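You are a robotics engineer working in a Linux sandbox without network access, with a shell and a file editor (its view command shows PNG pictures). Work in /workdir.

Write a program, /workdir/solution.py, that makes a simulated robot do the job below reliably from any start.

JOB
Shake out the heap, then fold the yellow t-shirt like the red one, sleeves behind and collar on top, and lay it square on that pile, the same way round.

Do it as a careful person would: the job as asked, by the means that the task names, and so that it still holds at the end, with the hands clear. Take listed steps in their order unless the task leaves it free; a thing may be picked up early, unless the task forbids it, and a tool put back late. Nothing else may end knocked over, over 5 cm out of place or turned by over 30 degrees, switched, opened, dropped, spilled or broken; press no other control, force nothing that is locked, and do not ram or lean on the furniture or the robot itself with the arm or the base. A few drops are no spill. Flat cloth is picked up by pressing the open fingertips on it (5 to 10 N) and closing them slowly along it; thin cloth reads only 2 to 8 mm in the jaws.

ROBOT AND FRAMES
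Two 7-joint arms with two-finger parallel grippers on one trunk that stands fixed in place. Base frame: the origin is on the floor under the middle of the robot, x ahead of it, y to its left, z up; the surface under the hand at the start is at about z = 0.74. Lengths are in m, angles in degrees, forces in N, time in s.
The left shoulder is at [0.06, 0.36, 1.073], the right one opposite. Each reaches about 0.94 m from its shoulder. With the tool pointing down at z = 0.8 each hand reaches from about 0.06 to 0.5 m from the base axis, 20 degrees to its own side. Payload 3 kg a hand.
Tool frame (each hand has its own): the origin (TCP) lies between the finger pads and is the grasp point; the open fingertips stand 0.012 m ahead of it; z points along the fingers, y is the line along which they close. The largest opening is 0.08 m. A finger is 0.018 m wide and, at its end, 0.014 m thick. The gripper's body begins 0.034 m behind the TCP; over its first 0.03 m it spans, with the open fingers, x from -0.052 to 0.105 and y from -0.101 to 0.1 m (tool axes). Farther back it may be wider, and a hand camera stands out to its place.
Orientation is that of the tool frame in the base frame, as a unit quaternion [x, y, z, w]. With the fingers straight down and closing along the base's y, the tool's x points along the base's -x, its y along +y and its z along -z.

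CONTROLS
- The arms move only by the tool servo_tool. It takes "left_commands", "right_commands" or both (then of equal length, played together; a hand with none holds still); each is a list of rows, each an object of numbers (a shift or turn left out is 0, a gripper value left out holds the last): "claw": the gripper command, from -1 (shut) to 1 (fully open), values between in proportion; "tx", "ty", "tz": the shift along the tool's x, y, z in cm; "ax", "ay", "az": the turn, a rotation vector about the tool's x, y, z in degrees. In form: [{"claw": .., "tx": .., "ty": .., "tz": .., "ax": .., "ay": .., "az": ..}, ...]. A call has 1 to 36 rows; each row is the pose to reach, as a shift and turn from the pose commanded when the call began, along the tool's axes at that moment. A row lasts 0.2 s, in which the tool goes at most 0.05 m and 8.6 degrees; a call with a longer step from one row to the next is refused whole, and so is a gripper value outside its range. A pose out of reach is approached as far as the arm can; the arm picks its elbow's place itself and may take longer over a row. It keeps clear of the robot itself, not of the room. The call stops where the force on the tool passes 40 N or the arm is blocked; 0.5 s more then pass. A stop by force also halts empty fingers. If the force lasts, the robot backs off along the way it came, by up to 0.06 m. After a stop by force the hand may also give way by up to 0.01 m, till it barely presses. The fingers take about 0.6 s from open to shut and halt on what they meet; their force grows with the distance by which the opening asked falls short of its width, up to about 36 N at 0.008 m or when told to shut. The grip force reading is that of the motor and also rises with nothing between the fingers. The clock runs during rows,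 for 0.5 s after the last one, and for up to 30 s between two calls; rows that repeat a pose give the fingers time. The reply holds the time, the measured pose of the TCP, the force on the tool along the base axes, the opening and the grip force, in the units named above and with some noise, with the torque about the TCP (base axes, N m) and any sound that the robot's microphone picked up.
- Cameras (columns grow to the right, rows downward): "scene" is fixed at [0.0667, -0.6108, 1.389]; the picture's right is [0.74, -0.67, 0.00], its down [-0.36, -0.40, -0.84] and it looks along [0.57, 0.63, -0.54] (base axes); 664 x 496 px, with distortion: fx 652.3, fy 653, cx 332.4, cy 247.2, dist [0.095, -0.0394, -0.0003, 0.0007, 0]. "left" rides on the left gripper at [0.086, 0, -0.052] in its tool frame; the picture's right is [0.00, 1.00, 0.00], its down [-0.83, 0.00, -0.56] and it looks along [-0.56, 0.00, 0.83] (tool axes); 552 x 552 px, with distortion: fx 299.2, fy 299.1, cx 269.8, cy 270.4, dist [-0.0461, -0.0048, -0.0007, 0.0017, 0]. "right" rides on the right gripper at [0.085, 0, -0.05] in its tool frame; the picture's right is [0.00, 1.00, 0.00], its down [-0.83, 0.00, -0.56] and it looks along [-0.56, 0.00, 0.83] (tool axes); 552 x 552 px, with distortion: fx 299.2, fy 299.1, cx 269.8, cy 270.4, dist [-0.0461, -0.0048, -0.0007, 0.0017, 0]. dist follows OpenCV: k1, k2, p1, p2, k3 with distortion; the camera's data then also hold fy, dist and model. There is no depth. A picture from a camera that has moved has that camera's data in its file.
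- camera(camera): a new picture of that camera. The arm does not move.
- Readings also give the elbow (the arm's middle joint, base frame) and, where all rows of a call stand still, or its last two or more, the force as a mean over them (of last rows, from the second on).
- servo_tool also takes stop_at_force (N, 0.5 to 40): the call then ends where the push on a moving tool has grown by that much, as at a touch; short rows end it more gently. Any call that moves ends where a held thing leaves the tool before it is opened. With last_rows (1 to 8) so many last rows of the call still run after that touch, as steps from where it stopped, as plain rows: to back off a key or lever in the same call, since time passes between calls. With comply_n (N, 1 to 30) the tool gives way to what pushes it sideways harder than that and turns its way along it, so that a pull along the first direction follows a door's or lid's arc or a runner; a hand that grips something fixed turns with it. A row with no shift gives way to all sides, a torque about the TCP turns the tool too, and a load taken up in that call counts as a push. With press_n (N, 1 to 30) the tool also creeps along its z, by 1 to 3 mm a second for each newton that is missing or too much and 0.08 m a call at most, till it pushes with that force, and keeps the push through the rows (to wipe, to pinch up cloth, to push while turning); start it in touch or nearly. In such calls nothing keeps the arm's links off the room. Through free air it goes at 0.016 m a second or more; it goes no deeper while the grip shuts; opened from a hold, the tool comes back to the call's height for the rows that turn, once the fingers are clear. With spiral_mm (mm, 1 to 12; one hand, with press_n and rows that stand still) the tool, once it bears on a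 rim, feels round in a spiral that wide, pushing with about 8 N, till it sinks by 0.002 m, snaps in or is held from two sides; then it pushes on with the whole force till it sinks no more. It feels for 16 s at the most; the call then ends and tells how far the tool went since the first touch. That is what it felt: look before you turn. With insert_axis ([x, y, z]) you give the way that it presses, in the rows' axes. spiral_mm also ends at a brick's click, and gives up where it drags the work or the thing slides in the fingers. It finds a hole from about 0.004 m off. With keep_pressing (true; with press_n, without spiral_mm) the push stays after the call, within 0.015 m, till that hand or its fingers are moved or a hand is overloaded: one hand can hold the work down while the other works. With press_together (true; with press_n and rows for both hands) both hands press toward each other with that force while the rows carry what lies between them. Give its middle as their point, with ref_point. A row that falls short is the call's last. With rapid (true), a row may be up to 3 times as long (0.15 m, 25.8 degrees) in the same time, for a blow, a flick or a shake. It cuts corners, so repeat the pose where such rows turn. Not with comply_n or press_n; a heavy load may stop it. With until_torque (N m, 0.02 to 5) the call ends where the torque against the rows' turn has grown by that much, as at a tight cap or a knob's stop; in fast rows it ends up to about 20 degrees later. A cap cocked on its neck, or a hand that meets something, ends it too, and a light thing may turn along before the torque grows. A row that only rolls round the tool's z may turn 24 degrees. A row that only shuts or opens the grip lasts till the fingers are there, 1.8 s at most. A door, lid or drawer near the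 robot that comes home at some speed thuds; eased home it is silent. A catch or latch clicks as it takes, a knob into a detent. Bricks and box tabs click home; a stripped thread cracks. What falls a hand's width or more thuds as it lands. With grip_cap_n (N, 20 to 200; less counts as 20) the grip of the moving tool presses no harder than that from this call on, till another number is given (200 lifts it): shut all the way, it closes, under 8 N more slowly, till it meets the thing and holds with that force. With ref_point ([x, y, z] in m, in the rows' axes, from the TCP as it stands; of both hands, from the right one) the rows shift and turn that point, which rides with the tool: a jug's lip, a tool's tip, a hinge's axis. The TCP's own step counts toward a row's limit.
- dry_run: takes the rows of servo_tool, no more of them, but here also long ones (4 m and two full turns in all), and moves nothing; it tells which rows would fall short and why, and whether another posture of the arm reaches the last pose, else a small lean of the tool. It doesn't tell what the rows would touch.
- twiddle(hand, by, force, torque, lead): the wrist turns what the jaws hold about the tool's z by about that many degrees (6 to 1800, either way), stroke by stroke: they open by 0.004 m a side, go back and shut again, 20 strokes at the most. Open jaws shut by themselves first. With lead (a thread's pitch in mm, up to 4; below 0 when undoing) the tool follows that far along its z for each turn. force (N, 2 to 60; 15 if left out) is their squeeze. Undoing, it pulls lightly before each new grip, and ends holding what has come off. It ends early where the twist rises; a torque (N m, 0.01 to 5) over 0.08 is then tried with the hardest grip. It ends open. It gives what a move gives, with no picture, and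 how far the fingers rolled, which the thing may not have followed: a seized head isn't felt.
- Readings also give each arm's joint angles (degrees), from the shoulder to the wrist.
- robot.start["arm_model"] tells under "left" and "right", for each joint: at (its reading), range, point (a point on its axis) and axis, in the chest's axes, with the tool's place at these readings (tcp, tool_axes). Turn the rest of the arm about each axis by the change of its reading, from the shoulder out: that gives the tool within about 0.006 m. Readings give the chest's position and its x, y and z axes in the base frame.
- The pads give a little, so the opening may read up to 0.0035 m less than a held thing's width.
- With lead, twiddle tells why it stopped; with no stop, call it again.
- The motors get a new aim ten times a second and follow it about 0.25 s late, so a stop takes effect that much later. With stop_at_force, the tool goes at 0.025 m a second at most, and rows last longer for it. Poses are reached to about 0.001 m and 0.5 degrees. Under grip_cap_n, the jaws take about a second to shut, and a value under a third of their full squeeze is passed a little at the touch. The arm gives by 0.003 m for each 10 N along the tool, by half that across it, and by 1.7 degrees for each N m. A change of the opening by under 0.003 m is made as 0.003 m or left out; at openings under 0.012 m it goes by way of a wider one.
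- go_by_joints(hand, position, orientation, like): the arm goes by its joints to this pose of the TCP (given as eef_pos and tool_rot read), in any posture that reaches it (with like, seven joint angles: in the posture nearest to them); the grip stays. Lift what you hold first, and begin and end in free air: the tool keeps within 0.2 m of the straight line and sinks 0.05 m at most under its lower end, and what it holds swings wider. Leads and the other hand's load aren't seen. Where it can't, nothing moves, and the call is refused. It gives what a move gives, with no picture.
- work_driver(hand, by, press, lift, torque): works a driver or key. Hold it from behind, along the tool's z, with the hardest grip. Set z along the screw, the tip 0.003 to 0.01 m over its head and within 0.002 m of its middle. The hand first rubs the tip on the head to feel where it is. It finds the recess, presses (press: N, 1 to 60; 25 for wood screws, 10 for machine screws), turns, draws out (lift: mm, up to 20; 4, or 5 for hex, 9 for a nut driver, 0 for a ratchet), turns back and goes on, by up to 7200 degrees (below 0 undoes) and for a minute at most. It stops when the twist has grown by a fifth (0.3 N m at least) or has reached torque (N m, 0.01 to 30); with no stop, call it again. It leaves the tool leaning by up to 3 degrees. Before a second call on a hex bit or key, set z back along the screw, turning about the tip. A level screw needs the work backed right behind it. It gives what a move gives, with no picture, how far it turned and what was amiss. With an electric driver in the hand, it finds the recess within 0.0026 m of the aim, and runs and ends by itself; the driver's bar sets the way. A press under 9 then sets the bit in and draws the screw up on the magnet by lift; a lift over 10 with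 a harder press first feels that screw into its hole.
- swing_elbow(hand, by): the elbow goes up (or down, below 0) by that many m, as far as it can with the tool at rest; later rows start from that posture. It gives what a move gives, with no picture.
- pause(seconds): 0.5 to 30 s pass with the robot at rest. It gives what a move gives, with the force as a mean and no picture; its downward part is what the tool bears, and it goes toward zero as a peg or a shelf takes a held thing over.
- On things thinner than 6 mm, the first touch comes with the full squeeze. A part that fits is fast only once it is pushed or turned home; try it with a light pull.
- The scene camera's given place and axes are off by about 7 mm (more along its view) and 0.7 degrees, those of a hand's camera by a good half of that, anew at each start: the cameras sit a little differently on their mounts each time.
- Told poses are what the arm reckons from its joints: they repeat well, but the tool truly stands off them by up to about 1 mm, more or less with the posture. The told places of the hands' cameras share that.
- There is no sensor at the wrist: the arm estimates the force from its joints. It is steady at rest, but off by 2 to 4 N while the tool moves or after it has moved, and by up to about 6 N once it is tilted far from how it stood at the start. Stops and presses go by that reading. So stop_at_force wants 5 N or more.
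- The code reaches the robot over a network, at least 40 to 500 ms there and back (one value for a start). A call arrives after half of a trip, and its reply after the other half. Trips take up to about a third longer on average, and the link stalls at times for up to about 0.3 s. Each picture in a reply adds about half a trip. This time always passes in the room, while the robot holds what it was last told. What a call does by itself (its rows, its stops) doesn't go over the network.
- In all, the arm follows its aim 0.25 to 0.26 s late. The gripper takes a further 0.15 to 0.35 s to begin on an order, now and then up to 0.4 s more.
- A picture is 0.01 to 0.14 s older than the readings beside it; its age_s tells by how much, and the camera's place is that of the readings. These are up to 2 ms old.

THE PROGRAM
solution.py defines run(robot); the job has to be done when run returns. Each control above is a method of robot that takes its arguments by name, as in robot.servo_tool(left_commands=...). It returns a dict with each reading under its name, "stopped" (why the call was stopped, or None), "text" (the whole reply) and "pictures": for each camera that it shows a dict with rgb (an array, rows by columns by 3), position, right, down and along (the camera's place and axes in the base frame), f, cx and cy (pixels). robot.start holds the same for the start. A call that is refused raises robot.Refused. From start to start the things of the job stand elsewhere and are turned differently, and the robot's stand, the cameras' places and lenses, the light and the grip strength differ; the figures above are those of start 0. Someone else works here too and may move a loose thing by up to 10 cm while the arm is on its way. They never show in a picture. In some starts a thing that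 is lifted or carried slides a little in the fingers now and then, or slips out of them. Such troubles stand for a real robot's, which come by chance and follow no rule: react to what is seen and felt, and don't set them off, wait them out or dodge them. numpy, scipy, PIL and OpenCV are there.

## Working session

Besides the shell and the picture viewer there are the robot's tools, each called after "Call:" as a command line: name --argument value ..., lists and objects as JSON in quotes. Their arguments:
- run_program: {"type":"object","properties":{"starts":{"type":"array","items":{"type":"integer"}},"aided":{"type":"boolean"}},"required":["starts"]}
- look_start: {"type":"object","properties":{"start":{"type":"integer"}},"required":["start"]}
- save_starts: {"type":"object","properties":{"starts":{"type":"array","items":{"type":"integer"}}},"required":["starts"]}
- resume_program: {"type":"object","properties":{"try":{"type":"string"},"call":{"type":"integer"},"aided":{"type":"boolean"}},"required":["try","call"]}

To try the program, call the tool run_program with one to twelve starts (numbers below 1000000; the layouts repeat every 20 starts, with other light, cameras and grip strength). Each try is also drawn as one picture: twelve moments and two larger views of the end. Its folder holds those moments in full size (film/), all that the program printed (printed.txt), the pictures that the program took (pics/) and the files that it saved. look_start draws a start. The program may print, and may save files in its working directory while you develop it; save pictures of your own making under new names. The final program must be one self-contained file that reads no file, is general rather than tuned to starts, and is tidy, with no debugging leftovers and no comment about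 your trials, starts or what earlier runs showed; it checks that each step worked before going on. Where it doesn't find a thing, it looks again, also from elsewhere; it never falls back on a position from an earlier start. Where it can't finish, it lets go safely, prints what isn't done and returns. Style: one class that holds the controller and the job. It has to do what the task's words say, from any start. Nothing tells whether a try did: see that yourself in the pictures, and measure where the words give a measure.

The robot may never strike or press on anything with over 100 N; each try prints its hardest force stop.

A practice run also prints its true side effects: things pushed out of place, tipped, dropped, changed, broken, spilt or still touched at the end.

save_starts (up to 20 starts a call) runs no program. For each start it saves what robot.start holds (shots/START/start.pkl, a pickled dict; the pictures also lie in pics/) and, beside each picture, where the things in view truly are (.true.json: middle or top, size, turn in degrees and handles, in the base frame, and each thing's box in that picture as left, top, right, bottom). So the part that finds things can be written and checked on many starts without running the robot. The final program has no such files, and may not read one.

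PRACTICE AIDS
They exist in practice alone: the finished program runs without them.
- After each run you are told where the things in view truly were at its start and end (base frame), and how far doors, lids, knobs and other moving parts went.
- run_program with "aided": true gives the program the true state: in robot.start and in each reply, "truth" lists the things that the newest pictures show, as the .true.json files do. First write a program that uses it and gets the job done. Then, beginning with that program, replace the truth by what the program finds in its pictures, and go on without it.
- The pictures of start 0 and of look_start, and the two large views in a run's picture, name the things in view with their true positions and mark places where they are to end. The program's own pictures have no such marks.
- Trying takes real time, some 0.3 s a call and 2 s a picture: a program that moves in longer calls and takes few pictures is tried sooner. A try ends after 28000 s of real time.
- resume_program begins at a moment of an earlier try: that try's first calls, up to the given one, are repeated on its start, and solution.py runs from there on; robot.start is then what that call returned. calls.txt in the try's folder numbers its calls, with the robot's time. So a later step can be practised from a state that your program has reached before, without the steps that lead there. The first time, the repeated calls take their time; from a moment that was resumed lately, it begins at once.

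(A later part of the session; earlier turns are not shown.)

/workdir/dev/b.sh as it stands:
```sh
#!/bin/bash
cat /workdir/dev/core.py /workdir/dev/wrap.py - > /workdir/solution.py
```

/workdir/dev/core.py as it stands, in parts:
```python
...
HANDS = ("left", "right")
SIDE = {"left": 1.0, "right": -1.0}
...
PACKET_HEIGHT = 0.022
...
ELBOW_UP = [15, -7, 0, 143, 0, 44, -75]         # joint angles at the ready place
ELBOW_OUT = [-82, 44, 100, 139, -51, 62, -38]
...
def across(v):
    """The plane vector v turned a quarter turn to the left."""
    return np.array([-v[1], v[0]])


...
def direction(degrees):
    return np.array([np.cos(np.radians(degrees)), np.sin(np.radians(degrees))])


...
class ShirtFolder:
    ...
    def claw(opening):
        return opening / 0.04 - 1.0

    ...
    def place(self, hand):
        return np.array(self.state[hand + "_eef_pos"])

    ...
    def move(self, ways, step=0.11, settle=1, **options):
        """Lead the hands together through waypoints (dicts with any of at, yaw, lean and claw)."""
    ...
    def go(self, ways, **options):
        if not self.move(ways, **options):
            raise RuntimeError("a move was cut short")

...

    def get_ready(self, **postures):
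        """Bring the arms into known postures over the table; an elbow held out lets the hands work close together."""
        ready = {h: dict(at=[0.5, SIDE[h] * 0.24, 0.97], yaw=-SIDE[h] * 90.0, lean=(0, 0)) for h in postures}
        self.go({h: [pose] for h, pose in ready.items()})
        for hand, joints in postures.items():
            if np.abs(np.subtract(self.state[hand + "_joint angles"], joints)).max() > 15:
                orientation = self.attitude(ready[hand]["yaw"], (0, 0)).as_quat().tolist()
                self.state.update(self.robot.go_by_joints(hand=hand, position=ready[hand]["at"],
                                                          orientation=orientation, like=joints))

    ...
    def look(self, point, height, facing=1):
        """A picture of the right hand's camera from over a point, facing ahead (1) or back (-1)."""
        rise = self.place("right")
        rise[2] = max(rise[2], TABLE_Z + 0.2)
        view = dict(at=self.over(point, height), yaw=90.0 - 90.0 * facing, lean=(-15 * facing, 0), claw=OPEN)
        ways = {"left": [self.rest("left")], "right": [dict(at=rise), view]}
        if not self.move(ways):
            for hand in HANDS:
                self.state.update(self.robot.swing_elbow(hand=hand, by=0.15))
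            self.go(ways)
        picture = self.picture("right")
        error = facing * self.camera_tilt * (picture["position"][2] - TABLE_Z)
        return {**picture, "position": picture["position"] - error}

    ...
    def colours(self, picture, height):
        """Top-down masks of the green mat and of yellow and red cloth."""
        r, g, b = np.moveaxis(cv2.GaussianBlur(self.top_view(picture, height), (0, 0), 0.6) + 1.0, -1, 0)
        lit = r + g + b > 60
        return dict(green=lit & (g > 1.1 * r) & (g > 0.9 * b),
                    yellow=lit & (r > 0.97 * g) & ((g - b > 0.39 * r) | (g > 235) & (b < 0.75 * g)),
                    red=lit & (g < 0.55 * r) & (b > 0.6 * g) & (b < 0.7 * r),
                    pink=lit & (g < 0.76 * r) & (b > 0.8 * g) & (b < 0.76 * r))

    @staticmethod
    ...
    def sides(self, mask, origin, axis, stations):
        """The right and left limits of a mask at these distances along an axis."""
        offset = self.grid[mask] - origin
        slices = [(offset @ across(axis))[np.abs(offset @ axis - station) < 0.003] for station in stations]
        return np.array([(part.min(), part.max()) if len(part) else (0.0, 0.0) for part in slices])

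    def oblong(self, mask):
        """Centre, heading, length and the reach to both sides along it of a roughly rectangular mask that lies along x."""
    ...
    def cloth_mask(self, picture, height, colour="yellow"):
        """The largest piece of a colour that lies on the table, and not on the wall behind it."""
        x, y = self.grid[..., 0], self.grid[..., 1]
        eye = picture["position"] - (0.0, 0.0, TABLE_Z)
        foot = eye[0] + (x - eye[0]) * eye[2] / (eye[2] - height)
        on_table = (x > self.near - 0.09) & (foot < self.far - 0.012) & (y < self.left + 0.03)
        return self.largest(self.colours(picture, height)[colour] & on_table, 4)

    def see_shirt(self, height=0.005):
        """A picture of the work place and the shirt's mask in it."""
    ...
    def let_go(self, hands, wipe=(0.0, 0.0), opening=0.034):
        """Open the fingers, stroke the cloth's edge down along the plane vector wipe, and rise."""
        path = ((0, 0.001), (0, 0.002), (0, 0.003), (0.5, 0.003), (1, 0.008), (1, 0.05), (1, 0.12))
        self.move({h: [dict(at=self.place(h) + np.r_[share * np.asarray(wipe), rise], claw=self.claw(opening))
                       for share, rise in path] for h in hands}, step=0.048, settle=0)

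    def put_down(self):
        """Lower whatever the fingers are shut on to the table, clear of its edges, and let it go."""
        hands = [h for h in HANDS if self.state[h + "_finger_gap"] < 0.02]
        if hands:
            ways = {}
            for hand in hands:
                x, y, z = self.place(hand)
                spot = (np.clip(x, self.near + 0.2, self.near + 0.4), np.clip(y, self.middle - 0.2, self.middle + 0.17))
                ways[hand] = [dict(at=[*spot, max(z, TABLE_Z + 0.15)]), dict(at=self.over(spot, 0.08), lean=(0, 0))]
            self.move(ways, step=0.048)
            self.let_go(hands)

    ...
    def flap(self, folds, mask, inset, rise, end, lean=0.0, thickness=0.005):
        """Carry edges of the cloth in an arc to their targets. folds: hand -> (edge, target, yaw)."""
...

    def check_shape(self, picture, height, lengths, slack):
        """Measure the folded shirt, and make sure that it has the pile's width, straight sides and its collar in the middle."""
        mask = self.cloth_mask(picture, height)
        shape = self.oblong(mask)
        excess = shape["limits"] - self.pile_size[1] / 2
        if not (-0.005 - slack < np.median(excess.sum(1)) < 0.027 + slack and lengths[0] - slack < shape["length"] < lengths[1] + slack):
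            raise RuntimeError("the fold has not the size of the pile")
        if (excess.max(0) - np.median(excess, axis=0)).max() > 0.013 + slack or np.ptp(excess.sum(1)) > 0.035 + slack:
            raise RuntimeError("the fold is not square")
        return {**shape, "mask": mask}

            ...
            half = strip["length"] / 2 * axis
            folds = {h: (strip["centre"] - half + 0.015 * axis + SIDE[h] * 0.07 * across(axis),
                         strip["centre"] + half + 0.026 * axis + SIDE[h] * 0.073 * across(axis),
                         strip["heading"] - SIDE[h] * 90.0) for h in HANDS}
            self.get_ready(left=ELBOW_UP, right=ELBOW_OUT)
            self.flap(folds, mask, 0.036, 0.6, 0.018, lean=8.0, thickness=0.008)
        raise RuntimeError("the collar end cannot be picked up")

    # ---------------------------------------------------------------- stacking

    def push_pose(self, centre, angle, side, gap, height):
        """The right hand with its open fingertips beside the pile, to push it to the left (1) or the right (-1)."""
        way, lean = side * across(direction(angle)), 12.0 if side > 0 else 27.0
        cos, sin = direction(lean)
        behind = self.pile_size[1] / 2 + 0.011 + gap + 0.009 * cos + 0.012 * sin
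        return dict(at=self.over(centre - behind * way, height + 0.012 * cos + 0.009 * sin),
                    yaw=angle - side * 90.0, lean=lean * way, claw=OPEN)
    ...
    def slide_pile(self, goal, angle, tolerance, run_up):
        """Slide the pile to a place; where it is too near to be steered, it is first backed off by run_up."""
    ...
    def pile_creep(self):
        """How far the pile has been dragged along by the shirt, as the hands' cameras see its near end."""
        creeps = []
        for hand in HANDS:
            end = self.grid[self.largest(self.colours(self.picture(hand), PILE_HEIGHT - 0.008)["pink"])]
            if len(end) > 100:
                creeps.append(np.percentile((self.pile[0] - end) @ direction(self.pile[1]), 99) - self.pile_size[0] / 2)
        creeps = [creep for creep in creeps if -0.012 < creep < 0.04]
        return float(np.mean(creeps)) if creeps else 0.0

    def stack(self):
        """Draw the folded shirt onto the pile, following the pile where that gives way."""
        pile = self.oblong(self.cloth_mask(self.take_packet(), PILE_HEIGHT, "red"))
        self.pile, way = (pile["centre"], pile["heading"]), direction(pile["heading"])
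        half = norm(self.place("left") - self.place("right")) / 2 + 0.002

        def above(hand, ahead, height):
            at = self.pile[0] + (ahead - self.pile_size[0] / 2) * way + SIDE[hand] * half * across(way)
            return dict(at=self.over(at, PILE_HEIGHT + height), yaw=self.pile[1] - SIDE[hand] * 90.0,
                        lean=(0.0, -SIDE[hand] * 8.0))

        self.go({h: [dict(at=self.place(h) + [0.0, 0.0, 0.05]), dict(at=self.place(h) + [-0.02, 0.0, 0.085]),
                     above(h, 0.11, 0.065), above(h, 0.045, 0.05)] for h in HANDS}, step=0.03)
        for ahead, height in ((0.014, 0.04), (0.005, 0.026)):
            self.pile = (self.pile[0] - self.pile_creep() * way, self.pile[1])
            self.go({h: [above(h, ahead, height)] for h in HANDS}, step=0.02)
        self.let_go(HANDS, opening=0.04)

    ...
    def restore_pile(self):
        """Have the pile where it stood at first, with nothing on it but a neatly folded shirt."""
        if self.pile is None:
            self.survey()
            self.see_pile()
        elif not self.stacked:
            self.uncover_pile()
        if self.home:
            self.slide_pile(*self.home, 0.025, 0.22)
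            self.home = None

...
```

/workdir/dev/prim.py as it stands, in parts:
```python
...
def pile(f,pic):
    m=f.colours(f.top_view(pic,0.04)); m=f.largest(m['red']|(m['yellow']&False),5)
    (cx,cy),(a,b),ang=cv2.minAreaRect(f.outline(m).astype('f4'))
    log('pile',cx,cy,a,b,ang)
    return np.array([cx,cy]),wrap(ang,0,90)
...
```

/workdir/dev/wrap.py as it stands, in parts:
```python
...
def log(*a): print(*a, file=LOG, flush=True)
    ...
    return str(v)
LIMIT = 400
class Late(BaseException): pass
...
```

```bash
cd /workdir
python - <<'EOF'
p='/workdir/dev/core.py'; s=open(p).read()
def rep(a,b):
    global s
    assert s.count(a)==1,(s.count(a),a); s=s.replace(a,b)
rep(''',
                    pink=lit & (g < 0.76 * r) & (b > 0.8 * g) & (b < 0.76 * r))''',')')
rep('''["pink"]''','''["red"]''')
rep('''        for ahead, height in ((0.014, 0.04), (0.005, 0.026)):
            self.pile = (self.pile[0] - self.pile_creep() * way, self.pile[1])
            self.go({h: [above(h, ahead, height)] for h in HANDS}, step=0.02)
''','''        self.pile = (self.pile[0] - self.pile_creep() * way, self.pile[1])
        self.go({h: [above(h, 0.021, 0.04), above(h, 0.012, 0.026)] for h in HANDS}, step=0.02)
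''')
rep('''    def get_ready(self, **postures):''','''    def back_off(self):
        """Free arms that are stuck at the robot's body: each hand goes ahead, outward and up."""
        for hand in HANDS:
            way = np.array([1.0, 0.2 * SIDE[hand], 1.2])
            self.move({hand: [dict(at=self.place(hand) + distance * way) for distance in (0.02, 0.08)]}, step=0.03)

    def get_ready(self, **postures):''')
rep('''            for hand in HANDS:
                self.state.update(self.robot.swing_elbow(hand=hand, by=0.15))
''','''            self.back_off()
''')
rep('''        self.move({h: [dict(at=self.place(h) + np.r_[share * np.asarray(wipe), rise], claw=self.claw(opening))
                       for share, rise in path] for h in hands}, step=0.048, settle=0)
''','''        if not self.move({h: [dict(at=self.place(h) + np.r_[share * np.asarray(wipe), rise], claw=self.claw(opening))
                              for share, rise in path] for h in hands}, step=0.048, settle=0):
            self.back_off(hands)
''')
rep('''    def back_off(self):''','''    def back_off(self, hands):''')
rep('''        for hand in HANDS:
            way = np.array([1.0, 0.2''','''        for hand in hands:
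            way = np.array([1.0, 0.2''')
rep('''            self.back_off()
''','''            self.back_off(HANDS)
''')
i=s.index('    def check_shape('); j=s.index('    # ---------------------------------------------------------------- stacking')
s=s[:i]+'''    def check_shape(self, picture, height, lengths, slack, taper=0.035):
        """Measure the folded shirt, and make sure that it has the pile's width, one of these lengths and straight sides."""
        shape = self.oblong(self.cloth_mask(picture, height))
        excess = shape["limits"] - self.pile_size[1] / 2
        if not (-0.005 - slack < np.median(excess.sum(1)) < 0.025 + slack
                and lengths[0] - slack < shape["length"] < lengths[1] + slack):
            raise RuntimeError("the fold has not the size of the pile")
        if (excess.max(0) - np.median(excess, axis=0)).max() > 0.013 + slack or np.ptp(excess.sum(1)) > taper + slack:
            raise RuntimeError("the fold is not square")
        return shape

    def fold_across(self, slack):
        """Carry the collar end over the hem, which brings the front up."""
        for _ in range(4):
            picture, mask = self.see_shirt(0.012)
            if self.oblong(mask)["length"] < 0.39:
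                lengths = self.pile_size[0] + np.array([-0.008, 0.036])
                return self.check_shape(picture, PACKET_HEIGHT, lengths, slack + 0.005)
            strip = self.check_shape(picture, 0.012, (0.39, 0.47), slack + 0.002, taper=0.055)
            axis = direction(strip["heading"])
            neck = strip["centre"] - strip["length"] / 2 * axis
            folds = {h: (neck + 0.015 * axis + SIDE[h] * 0.07 * across(axis),
                         neck + (2 * self.pile_size[0] + 0.044) * axis + SIDE[h] * 0.073 * across(axis),
                         strip["heading"] - SIDE[h] * 90.0) for h in HANDS}
            self.get_ready(left=ELBOW_UP, right=ELBOW_OUT)
            self.flap(folds, mask, 0.036, 0.6, 0.018, lean=8.0, thickness=0.008)
        raise RuntimeError("the collar end cannot be picked up")

'''+s[j:]
rep("self.slide_pile(*self.home, 0.025, 0.22)","self.slide_pile(*self.home, 0.021, 0.22)")
open(p,'w').write(s)
EOF
for d in runs/02[67]_start*; do python - "$d" <<'EOF'
import sys,re
L=open(sys.argv[1]+'/log.txt').read().split('\n')
print(sys.argv[1][5:],' '.join('/'.join(re.findall(r' g([0-9.]+)',a)) for a,b in zip(L,L[1:]) if re.match(r'\d+ pinch',a) and ' g' in a and float(re.findall(r' g([0-9.]+)',a)[-1])<15))
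EOF
done
```

```text
026_start22 4.0/4.4 3.2/3.2 2.4 3.6 3.2 2.8 2.8/4.0 6.8/7.6 4.0 7.2/8.0 4.0/6.0 4.0/4.0 4.0/4.0 2.8/2.8
026_start23 3.5/4.3 3.2/4.3 2.9 3.2 5.5 3.8 3.8/4.1 7.8/2.0 6.1 3.2 8.7/4.9
026_start25 7.7/3.7 7.1/4.3 3.4/4.0 4.3/3.7 5.6 2.8 3.4 4.3 3.7/4.0 7.4/7.7 4.3 6.5/6.2 3.7/6.2
026_start26 4.6/6.2 4.3/7.8 5.1 3.0 3.2 5.4 3.5/4.6 5.9/7.0 8.1 7.8 7.3/7.6 4.3/3.8 4.3/4.6
026_start27 8.6/8.6 3.4/2.9 3.4/3.4 6.5/3.6 2.4 2.9 2.6 4.6 4.1/4.1 6.7/6.2 4.1 4.3/4.6 4.1/4.1
026_start28 6.9/4.3 3.4/3.8 3.8/4.2 3.8/3.5 2.7 2.6 3.4 6.2 2.1/3.7 0.0/8.5 0.0/8.3 0.0/8.2 3.8/2.4
026_start29 3.8/4.9 5.1/5.4 3.0 3.0 3.0 6.5 4.3/3.0 7.6/6.2 6.7 7.8/8.4 7.0/6.2 8.1/5.4 3.2/5.4
026_start30 7.3/4.5 2.5/3.5 7.5/3.7 3.7/3.0 2.7 2.2 3.0 5.7 4.0/4.0 8.0/7.3 3.7 4.7 7.0/3.2
026_start31 4.6/4.6 8.4/5.9 8.0/5.9 3.8/5.6 2.4 3.2 2.4 3.8 4.6/2.4 7.7/7.3
026_start32 7.7/3.8 8.3/5.4 3.2/6.4 7.4/8.6 5.1 2.6 3.2 5.1 2.6/3.8 0.0/7.0 1.3/8.3 4.2 3.5/4.5 3.8/3.8
026_start36 6.7/3.8 3.8/6.5 4.8/8.6 3.8/8.2 3.6 3.4 4.1 3.6 3.6/6.2 4.1/4.3 4.3/3.8 3.6/4.3 4.8 2.4 4.1 2.6 4.1/2.9
026_start38 6.5/4.6 8.4/5.5 3.6/6.7 3.6/3.8 2.9 2.6 4.3 2.4 3.8/3.8 7.4/2.4 6.2 4.1/7.2 6.2/5.0
027_start40 4.3/4.6 3.5/3.5 2.4 3.0 3.5 6.5 4.1/4.1 7.8/8.1
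027_start41 3.8/4.3 6.2/3.5 3.2 3.0 3.2 3.2 4.1/2.7 8.1/7.8
027_start44 2.9/3.1 7.0/3.6 2.7 3.1 3.7 3.6 2.6/4.8 7.7/7.7
027_start45 7.2/4.8 3.6/3.4 3.4/7.4 3.6/3.2 2.4 2.4 3.2 6.0 3.8/2.6 6.8/8.6
027_start47 8.0/4.6 3.6/3.1 3.5/3.9 6.2/3.6 2.7 3.6 3.9 3.4 2.4/4.5 6.4/6.6
027_start48 8.7/7.2 6.8/4.2 7.2/3.8 4.2/3.0 8.4/3.4 4.6 5.3 3.0 3.0 3.4/3.0 6.8/8.4
027_start53 4.2/4.7 8.3/6.0 3.9 2.6 4.2 5.2 3.1/4.2 8.3/6.8
027_start54 4.8/5.1 4.6/6.2 4.6 6.2 2.3 4.4 4.1/6.2 4.6/4.8 4.8/3.9 6.2/4.8 4.8 5.3 3.7 2.3 4.4/4.6 7.4/7.6
027_start55 6.5/4.4 3.4/3.1 3.1/3.4 3.4/3.4 2.3 2.3 3.4 4.2 3.4/4.2 6.2/6.2
027_start56 4.2/4.5 3.5/3.2 8.3/3.8 4.8/3.8 3.2 2.6 3.5 6.4 2.2/4.2 8.6/7.0
027_start57 4.3/4.8 3.3/3.7 5.6 2.5 6.0 4.5 3.1/4.7 7.2/6.8
027_start59 4.2/4.4 4.4/2.6 3.7/4.4 4.0/4.2 7.3/3.7 2.9 2.2 4.8 5.1 2.6/2.9 7.7/2.0
```

```bash
cd /workdir && sed -i 's/^LIMIT = 400/LIMIT = 700/' dev/wrap.py && dev/b.sh </dev/null && cp dev/core.py dev/core4.py && sed -i 's/^LIMIT = 700/LIMIT = 330/' solution.py && (timeout 500 python dev/mock2.py 0.26 0.16 -0.6 2>&1 | tail -3; grep -E '^  [=!]|reach|REFUSED' /tmp/mock/log.txt | cut -c1-170 | sed -n 22,36p); dev/b.sh </dev/null; grep -n '^LIMIT' solution.py
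```

```text
  File "solution.py", line 155, in play
  File "solution.py", line 872, in f
Late
  = lay_flat  {neck=[0.276,-0.079] axis=[1.0,0.02] length=0.425 turned=True}
  = fold_sides  None
  = check_shape  {centre=[0.488,-0.073] heading=-0.059 length=0.420 limits=89,89,87,89,89,89,87,87|87,87,87,87,87,89,89,87}
  = check_shape  {centre=[0.606,-0.074] heading=0.000 length=0.212 limits=86,86,86,86,86,86,86,86|86,86,86,86,86,86,86,86}
  = fold_across  {centre=[0.606,-0.074] heading=0.000 length=0.212 limits=86,86,86,86,86,86,86,86|86,86,86,86,86,86,86,86}
  = fetch_pile  None
  = pile_creep  0.002
  = stack  None
  = check_shape  {centre=[0.329,-0.071] heading=-0.000 length=0.206 limits=85,85,85,85,85,85,85,85|85,85,85,85,85,85,85,85}
  = neckline  0.000
  ! check_stack the collar does not show in the middle
  ! uncover_pile the shirt lies badly on the pile
  ! restore_pile the shirt lies badly on the pile
861:LIMIT = 700
```

Call:
run_program --starts '[62,63,66,68,69,70,71,72,74,75,78,79]' --aided true

```text
start 62: the program ran to its end; ended at 234 s after 121 calls; force stops 0; side effects: none; picture: runs/029_start62/film.png
truly, at the start (base frame, m): yellow t-shirt middle [0.48, -0.081, 0.772], its own corners (two of the hem, then the upper outer ends) [[0.401, -0.085, 0.741], [0.473, -0.076, 0.741], [0.529, -0.179, 0.741], [0.425, -0.004, 0.741]], the middle of its top edge [0.564, -0.102, 0.745], 20% lying open; folded red t-shirt middle [0.439, -0.422, 0.771], turned -76.0 degrees; folded blue t-shirt middle [0.449, -0.409, 0.75], turned -78.0 degrees; green washing tub middle [0.728, -0.49, 0.782], turned -89.0 degrees
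truly, at the end (base frame, m): yellow t-shirt middle [0.424, -0.418, 0.794], its own corners (two of the hem, then the upper outer ends) [[0.49, -0.38, 0.789], [0.513, -0.436, 0.791], [0.434, -0.424, 0.794], [0.437, -0.35, 0.793]], the middle of its top edge [0.537, -0.402, 0.783], 28% lying open; folded red t-shirt middle [0.431, -0.418, 0.771], turned -79.0 degrees; folded blue t-shirt middle [0.446, -0.411, 0.75], turned -79.0 degrees
Done: the yellow t-shirt lies folded on the pile.

start 63: the program ran to its end; ended at 601 s after 300 calls; force stops 1, the hardest at 40 N; side effects: none; picture: runs/029_start63/film.png
truly, at the start (base frame, m): yellow t-shirt middle [0.48, -0.131, 0.772], its own corners (two of the hem, then the upper outer ends) [[0.401, -0.135, 0.741], [0.473, -0.126, 0.741], [0.53, -0.229, 0.741], [0.425, -0.054, 0.741]], the middle of its top edge [0.564, -0.152, 0.745], 20% lying open; folded red t-shirt middle [0.417, -0.557, 0.771], turned -100.0 degrees; folded blue t-shirt middle [0.426, -0.559, 0.75], turned -103.0 degrees; green washing tub middle [0.727, -0.562, 0.782], turned -89.0 degrees
truly, at the end (base frame, m): yellow t-shirt middle [0.418, -0.537, 0.792], its own corners (two of the hem, then the upper outer ends) [[0.478, -0.53, 0.791], [0.47, -0.595, 0.792], [0.458, -0.567, 0.793], [0.438, -0.581, 0.797]], the middle of its top edge [0.535, -0.571, 0.783], 31% lying open; folded red t-shirt middle [0.43, -0.534, 0.771], turned -108.0 degrees; folded blue t-shirt middle [0.452, -0.545, 0.75], turned -106.0 degrees
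Trouble: the fold has not the size of the pile
Done: the yellow t-shirt lies folded on the pile.

start 66: the program ran to its end; ended at 258 s after 130 calls; force stops 1, the hardest at 40 N; side effects: none; picture: runs/029_start66/film.png
truly, at the start (base frame, m): yellow t-shirt middle [0.48, -0.131, 0.772], its own corners (two of the hem, then the upper outer ends) [[0.401, -0.135, 0.741], [0.473, -0.126, 0.741], [0.53, -0.229, 0.741], [0.425, -0.054, 0.741]], the middle of its top edge [0.564, -0.152, 0.745], 20% lying open; folded red t-shirt middle [0.422, -0.449, 0.771], turned -87.0 degrees; light switch rocker middle [0.833, 0.1, 1.193], turned to 7.0 degrees (shut -7.0, open 7.0); folded blue t-shirt middle [0.433, -0.444, 0.75], turned -90.0 degrees; green washing tub middle [0.722, -0.531, 0.782], turned -86.0 degrees
truly, at the end (base frame, m): yellow t-shirt middle [0.407, -0.451, 0.794], its own corners (two of the hem, then the upper outer ends) [[0.5, -0.424, 0.793], [0.481, -0.466, 0.79], [0.438, -0.426, 0.797], [0.425, -0.484, 0.801]], the middle of its top edge [0.515, -0.45, 0.783], 28% lying open; folded red t-shirt middle [0.406, -0.442, 0.771], turned -89.0 degrees; folded blue t-shirt middle [0.417, -0.442, 0.75], turned -89.0 degrees
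truly, parts that move: light switch rocker turns from -7 (shut) to 7 (open) degrees: 7 at the start, 7 to 7 on the way, 7 at the end
Done: the yellow t-shirt lies folded on the pile.

start 68: the program ran to its end; ended at 702 s after 305 calls; force stops 0; side effects: none; picture: runs/029_start68/film.png
truly, at the start (base frame, m): yellow t-shirt middle [0.474, -0.199, 0.772], its own corners (two of the hem, then the upper outer ends) [[0.553, -0.194, 0.741], [0.481, -0.204, 0.741], [0.425, -0.101, 0.741], [0.529, -0.276, 0.741]], the middle of its top edge [0.39, -0.177, 0.745], 20% lying open; folded red t-shirt middle [0.414, -0.604, 0.771], turned -79.0 degrees; folded blue t-shirt middle [0.425, -0.592, 0.75], turned -82.0 degrees
truly, at the end (base frame, m): yellow t-shirt middle [0.537, -0.049, 0.749], its own corners (two of the hem, then the upper outer ends) [[0.42, 0.135, 0.741], [0.684, 0.117, 0.75], [0.69, -0.16, 0.782], [0.303, -0.145, 0.747]], the middle of its top edge [0.553, -0.229, 0.742], 78% lying open; folded red t-shirt middle [0.414, -0.604, 0.771], turned -79.0 degrees; folded blue t-shirt middle [0.425, -0.592, 0.75], turned -82.0 degrees; green washing tub middle [0.722, -0.561, 0.782], turned -89.0 degrees
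Trouble: the fold has not the size of the pile
dev time limit

start 69: the program ran to its end; ended at 246 s after 132 calls; force stops 1, the hardest at 40 N; side effects: none; picture: runs/029_start69/film.png
truly, at the start (base frame, m): yellow t-shirt middle [0.48, -0.131, 0.772], its own corners (two of the hem, then the upper outer ends) [[0.401, -0.135, 0.741], [0.473, -0.126, 0.741], [0.53, -0.229, 0.741], [0.425, -0.054, 0.741]], the middle of its top edge [0.564, -0.152, 0.745], 20% lying open; folded red t-shirt middle [0.424, -0.566, 0.771], turned -82.0 degrees; folded blue t-shirt middle [0.436, -0.556, 0.75], turned -85.0 degrees
truly, at the end (base frame, m): yellow t-shirt middle [0.411, -0.563, 0.793], its own corners (two of the hem, then the upper outer ends) [[0.482, -0.524, 0.79], [0.476, -0.576, 0.79], [0.447, -0.532, 0.796], [0.439, -0.594, 0.795]], the middle of its top edge [0.526, -0.543, 0.783], 29% lying open; folded red t-shirt middle [0.421, -0.559, 0.771], turned -84.0 degrees; folded blue t-shirt middle [0.432, -0.553, 0.75], turned -84.0 degrees
Done: the yellow t-shirt lies folded on the pile.

start 70: the program ran to its end; ended at 301 s after 151 calls; force stops 0; side effects: none; picture: runs/029_start70/film.png
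truly, at the start (base frame, m): yellow t-shirt middle [0.474, -0.099, 0.772], its own corners (two of the hem, then the upper outer ends) [[0.553, -0.094, 0.741], [0.481, -0.104, 0.741], [0.425, -0.001, 0.741], [0.529, -0.176, 0.741]], the middle of its top edge [0.39, -0.077, 0.745], 20% lying open; folded red t-shirt middle [0.432, -0.51, 0.771], turned -79.0 degrees; folded blue t-shirt middle [0.443, -0.498, 0.75], turned -81.0 degrees; green washing tub middle [0.712, -0.481, 0.782], turned -89.0 degrees
truly, at the end (base frame, m): yellow t-shirt middle [0.42, -0.503, 0.794], its own corners (two of the hem, then the upper outer ends) [[0.492, -0.474, 0.79], [0.504, -0.545, 0.791], [0.451, -0.457, 0.798], [0.444, -0.548, 0.796]], the middle of its top edge [0.53, -0.475, 0.783], 29% lying open; folded red t-shirt middle [0.425, -0.507, 0.771], turned -79.0 degrees; folded blue t-shirt middle [0.44, -0.498, 0.75], turned -80.0 degrees
Done: the yellow t-shirt lies folded on the pile.

start 71: the program ran to its end; ended at 340 s after 153 calls; force stops 0; side effects: none; picture: runs/029_start71/film.png
truly, at the start (base frame, m): yellow t-shirt middle [0.474, -0.149, 0.772], its own corners (two of the hem, then the upper outer ends) [[0.553, -0.144, 0.741], [0.481, -0.154, 0.741], [0.425, -0.051, 0.741], [0.529, -0.226, 0.741]], the middle of its top edge [0.39, -0.127, 0.745], 20% lying open; folded red t-shirt middle [0.428, -0.581, 0.771], turned -76.0 degrees; folded blue t-shirt middle [0.438, -0.568, 0.75], turned -79.0 degrees; green washing tub middle [0.72, -0.579, 0.782], turned -89.0 degrees
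truly, at the end (base frame, m): yellow t-shirt middle [0.419, -0.577, 0.794], its own corners (two of the hem, then the upper outer ends) [[0.492, -0.561, 0.794], [0.495, -0.596, 0.796], [0.468, -0.629, 0.791], [0.491, -0.578, 0.791]], the middle of its top edge [0.529, -0.541, 0.783], 30% lying open; folded red t-shirt middle [0.427, -0.576, 0.771], turned -78.0 degrees; folded blue t-shirt middle [0.437, -0.568, 0.75], turned -78.0 degrees
Done: the yellow t-shirt lies folded on the pile.

start 72: the program ran to its end; ended at 701 s after 290 calls; force stops 1, the hardest at 40 N; side effects: tee pile was pushed out of place; picture: runs/029_start72/film.png
truly, at the start (base frame, m): yellow t-shirt middle [0.474, -0.149, 0.772], its own corners (two of the hem, then the upper outer ends) [[0.553, -0.144, 0.741], [0.481, -0.154, 0.741], [0.425, -0.051, 0.741], [0.529, -0.226, 0.741]], the middle of its top edge [0.39, -0.127, 0.745], 20% lying open; folded red t-shirt middle [0.448, -0.468, 0.771], turned -93.0 degrees; folded blue t-shirt middle [0.458, -0.468, 0.75], turned -96.0 degrees; green washing tub middle [0.726, -0.511, 0.782], turned -88.0 degrees
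truly, at the end (base frame, m): yellow t-shirt middle [0.363, -0.006, 0.794], its own corners (two of the hem, then the upper outer ends) [[0.427, 0.01, 0.787], [0.436, -0.029, 0.789], [0.397, -0.024, 0.787], [0.373, 0.049, 0.79]], the middle of its top edge [0.481, -0.013, 0.783], 28% lying open; folded red t-shirt middle [0.369, -0.005, 0.771], turned -89.0 degrees; folded blue t-shirt middle [0.386, -0.003, 0.75], turned -89.0 degrees
Trouble: the fold has not the size of the pile
dev time limit

start 74: the program ran to its end; ended at 248 s after 126 calls; force stops 0; side effects: none; picture: runs/029_start74/film.png
truly, at the start (base frame, m): yellow t-shirt middle [0.48, -0.131, 0.772], its own corners (two of the hem, then the upper outer ends) [[0.401, -0.135, 0.741], [0.473, -0.126, 0.741], [0.53, -0.229, 0.741], [0.425, -0.054, 0.741]], the middle of its top edge [0.564, -0.152, 0.745], 20% lying open; folded red t-shirt middle [0.412, -0.573, 0.771], turned -99.0 degrees; folded blue t-shirt middle [0.422, -0.576, 0.75], turned -101.0 degrees
truly, at the end (base frame, m): yellow t-shirt middle [0.403, -0.567, 0.793], its own corners (two of the hem, then the upper outer ends) [[0.476, -0.549, 0.79], [0.464, -0.611, 0.791], [0.437, -0.53, 0.795], [0.454, -0.563, 0.792]], the middle of its top edge [0.515, -0.596, 0.78], 29% lying open; folded red t-shirt middle [0.401, -0.565, 0.771], turned -101.0 degrees; folded blue t-shirt middle [0.423, -0.576, 0.75], turned -101.0 degrees
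Done: the yellow t-shirt lies folded on the pile.

start 75: the program ran to its end; ended at 400 s after 191 calls; force stops 0; side effects: none; picture: runs/029_start75/film.png
truly, at the start (base frame, m): yellow t-shirt middle [0.474, -0.199, 0.772], its own corners (two of the hem, then the upper outer ends) [[0.553, -0.194, 0.741], [0.481, -0.204, 0.741], [0.425, -0.101, 0.741], [0.529, -0.276, 0.741]], the middle of its top edge [0.39, -0.177, 0.745], 20% lying open; folded red t-shirt middle [0.451, -0.628, 0.771], turned -89.0 degrees; folded blue t-shirt middle [0.461, -0.624, 0.75], turned -91.0 degrees; green washing tub middle [0.727, -0.6, 0.782], turned -87.0 degrees
truly, at the end (base frame, m): yellow t-shirt middle [0.443, -0.625, 0.795], its own corners (two of the hem, then the upper outer ends) [[0.487, -0.597, 0.796], [0.507, -0.648, 0.794], [0.443, -0.711, 0.798], [0.495, -0.627, 0.791]], the middle of its top edge [0.551, -0.619, 0.78], 26% lying open; folded red t-shirt middle [0.435, -0.624, 0.771], turned -91.0 degrees; folded blue t-shirt middle [0.453, -0.626, 0.75], turned -91.0 degrees
Done: the yellow t-shirt lies folded on the pile.

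start 78: the program ran to its end; ended at 293 s after 153 calls; force stops 0; side effects: none; picture: runs/029_start78/film.png
truly, at the start (base frame, m): yellow t-shirt middle [0.474, -0.149, 0.772], its own corners (two of the hem, then the upper outer ends) [[0.553, -0.144, 0.741], [0.481, -0.154, 0.741], [0.425, -0.051, 0.741], [0.529, -0.226, 0.741]], the middle of its top edge [0.39, -0.127, 0.745], 20% lying open; light switch rocker middle [0.833, 0.1, 1.193], turned to 7.0 degrees (shut -7.0, open 7.0); folded red t-shirt middle [0.422, -0.563, 0.771], turned -87.0 degrees; folded blue t-shirt middle [0.433, -0.557, 0.75], turned -90.0 degrees; green washing tub middle [0.72, -0.531, 0.782], turned -90.0 degrees
truly, at the end (base frame, m): yellow t-shirt middle [0.409, -0.558, 0.795], its own corners (two of the hem, then the upper outer ends) [[0.485, -0.544, 0.795], [0.477, -0.583, 0.795], [0.421, -0.62, 0.797], [0.408, -0.527, 0.788]], the middle of its top edge [0.527, -0.542, 0.783], 29% lying open; folded red t-shirt middle [0.415, -0.558, 0.771], turned -88.0 degrees; folded blue t-shirt middle [0.424, -0.557, 0.75], turned -89.0 degrees
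truly, parts that move: light switch rocker turns from -7 (shut) to 7 (open) degrees: 7 at the start, 7 to 7 on the way, 7 at the end
Done: the yellow t-shirt lies folded on the pile.

start 79: the program ran to its end; ended at 311 s after 152 calls; force stops 0; side effects: none; picture: runs/029_start79/film.png
truly, at the start (base frame, m): yellow t-shirt middle [0.524, -0.199, 0.772], its own corners (two of the hem, then the upper outer ends) [[0.603, -0.194, 0.741], [0.531, -0.204, 0.741], [0.475, -0.101, 0.741], [0.579, -0.276, 0.741]], the middle of its top edge [0.44, -0.177, 0.745], 20% lying open; folded red t-shirt middle [0.482, -0.622, 0.771], turned -74.0 degrees; folded blue t-shirt middle [0.491, -0.61, 0.75], turned -77.0 degrees
truly, at the end (base frame, m): yellow t-shirt middle [0.471, -0.618, 0.793], its own corners (two of the hem, then the upper outer ends) [[0.538, -0.612, 0.787], [0.543, -0.629, 0.789], [0.509, -0.592, 0.794], [0.533, -0.621, 0.802]], the middle of its top edge [0.581, -0.578, 0.783], 31% lying open; folded red t-shirt middle [0.479, -0.618, 0.771], turned -76.0 degrees; folded blue t-shirt middle [0.488, -0.61, 0.75], turned -77.0 degrees
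Done: the yellow t-shirt lies folded on the pile.
```

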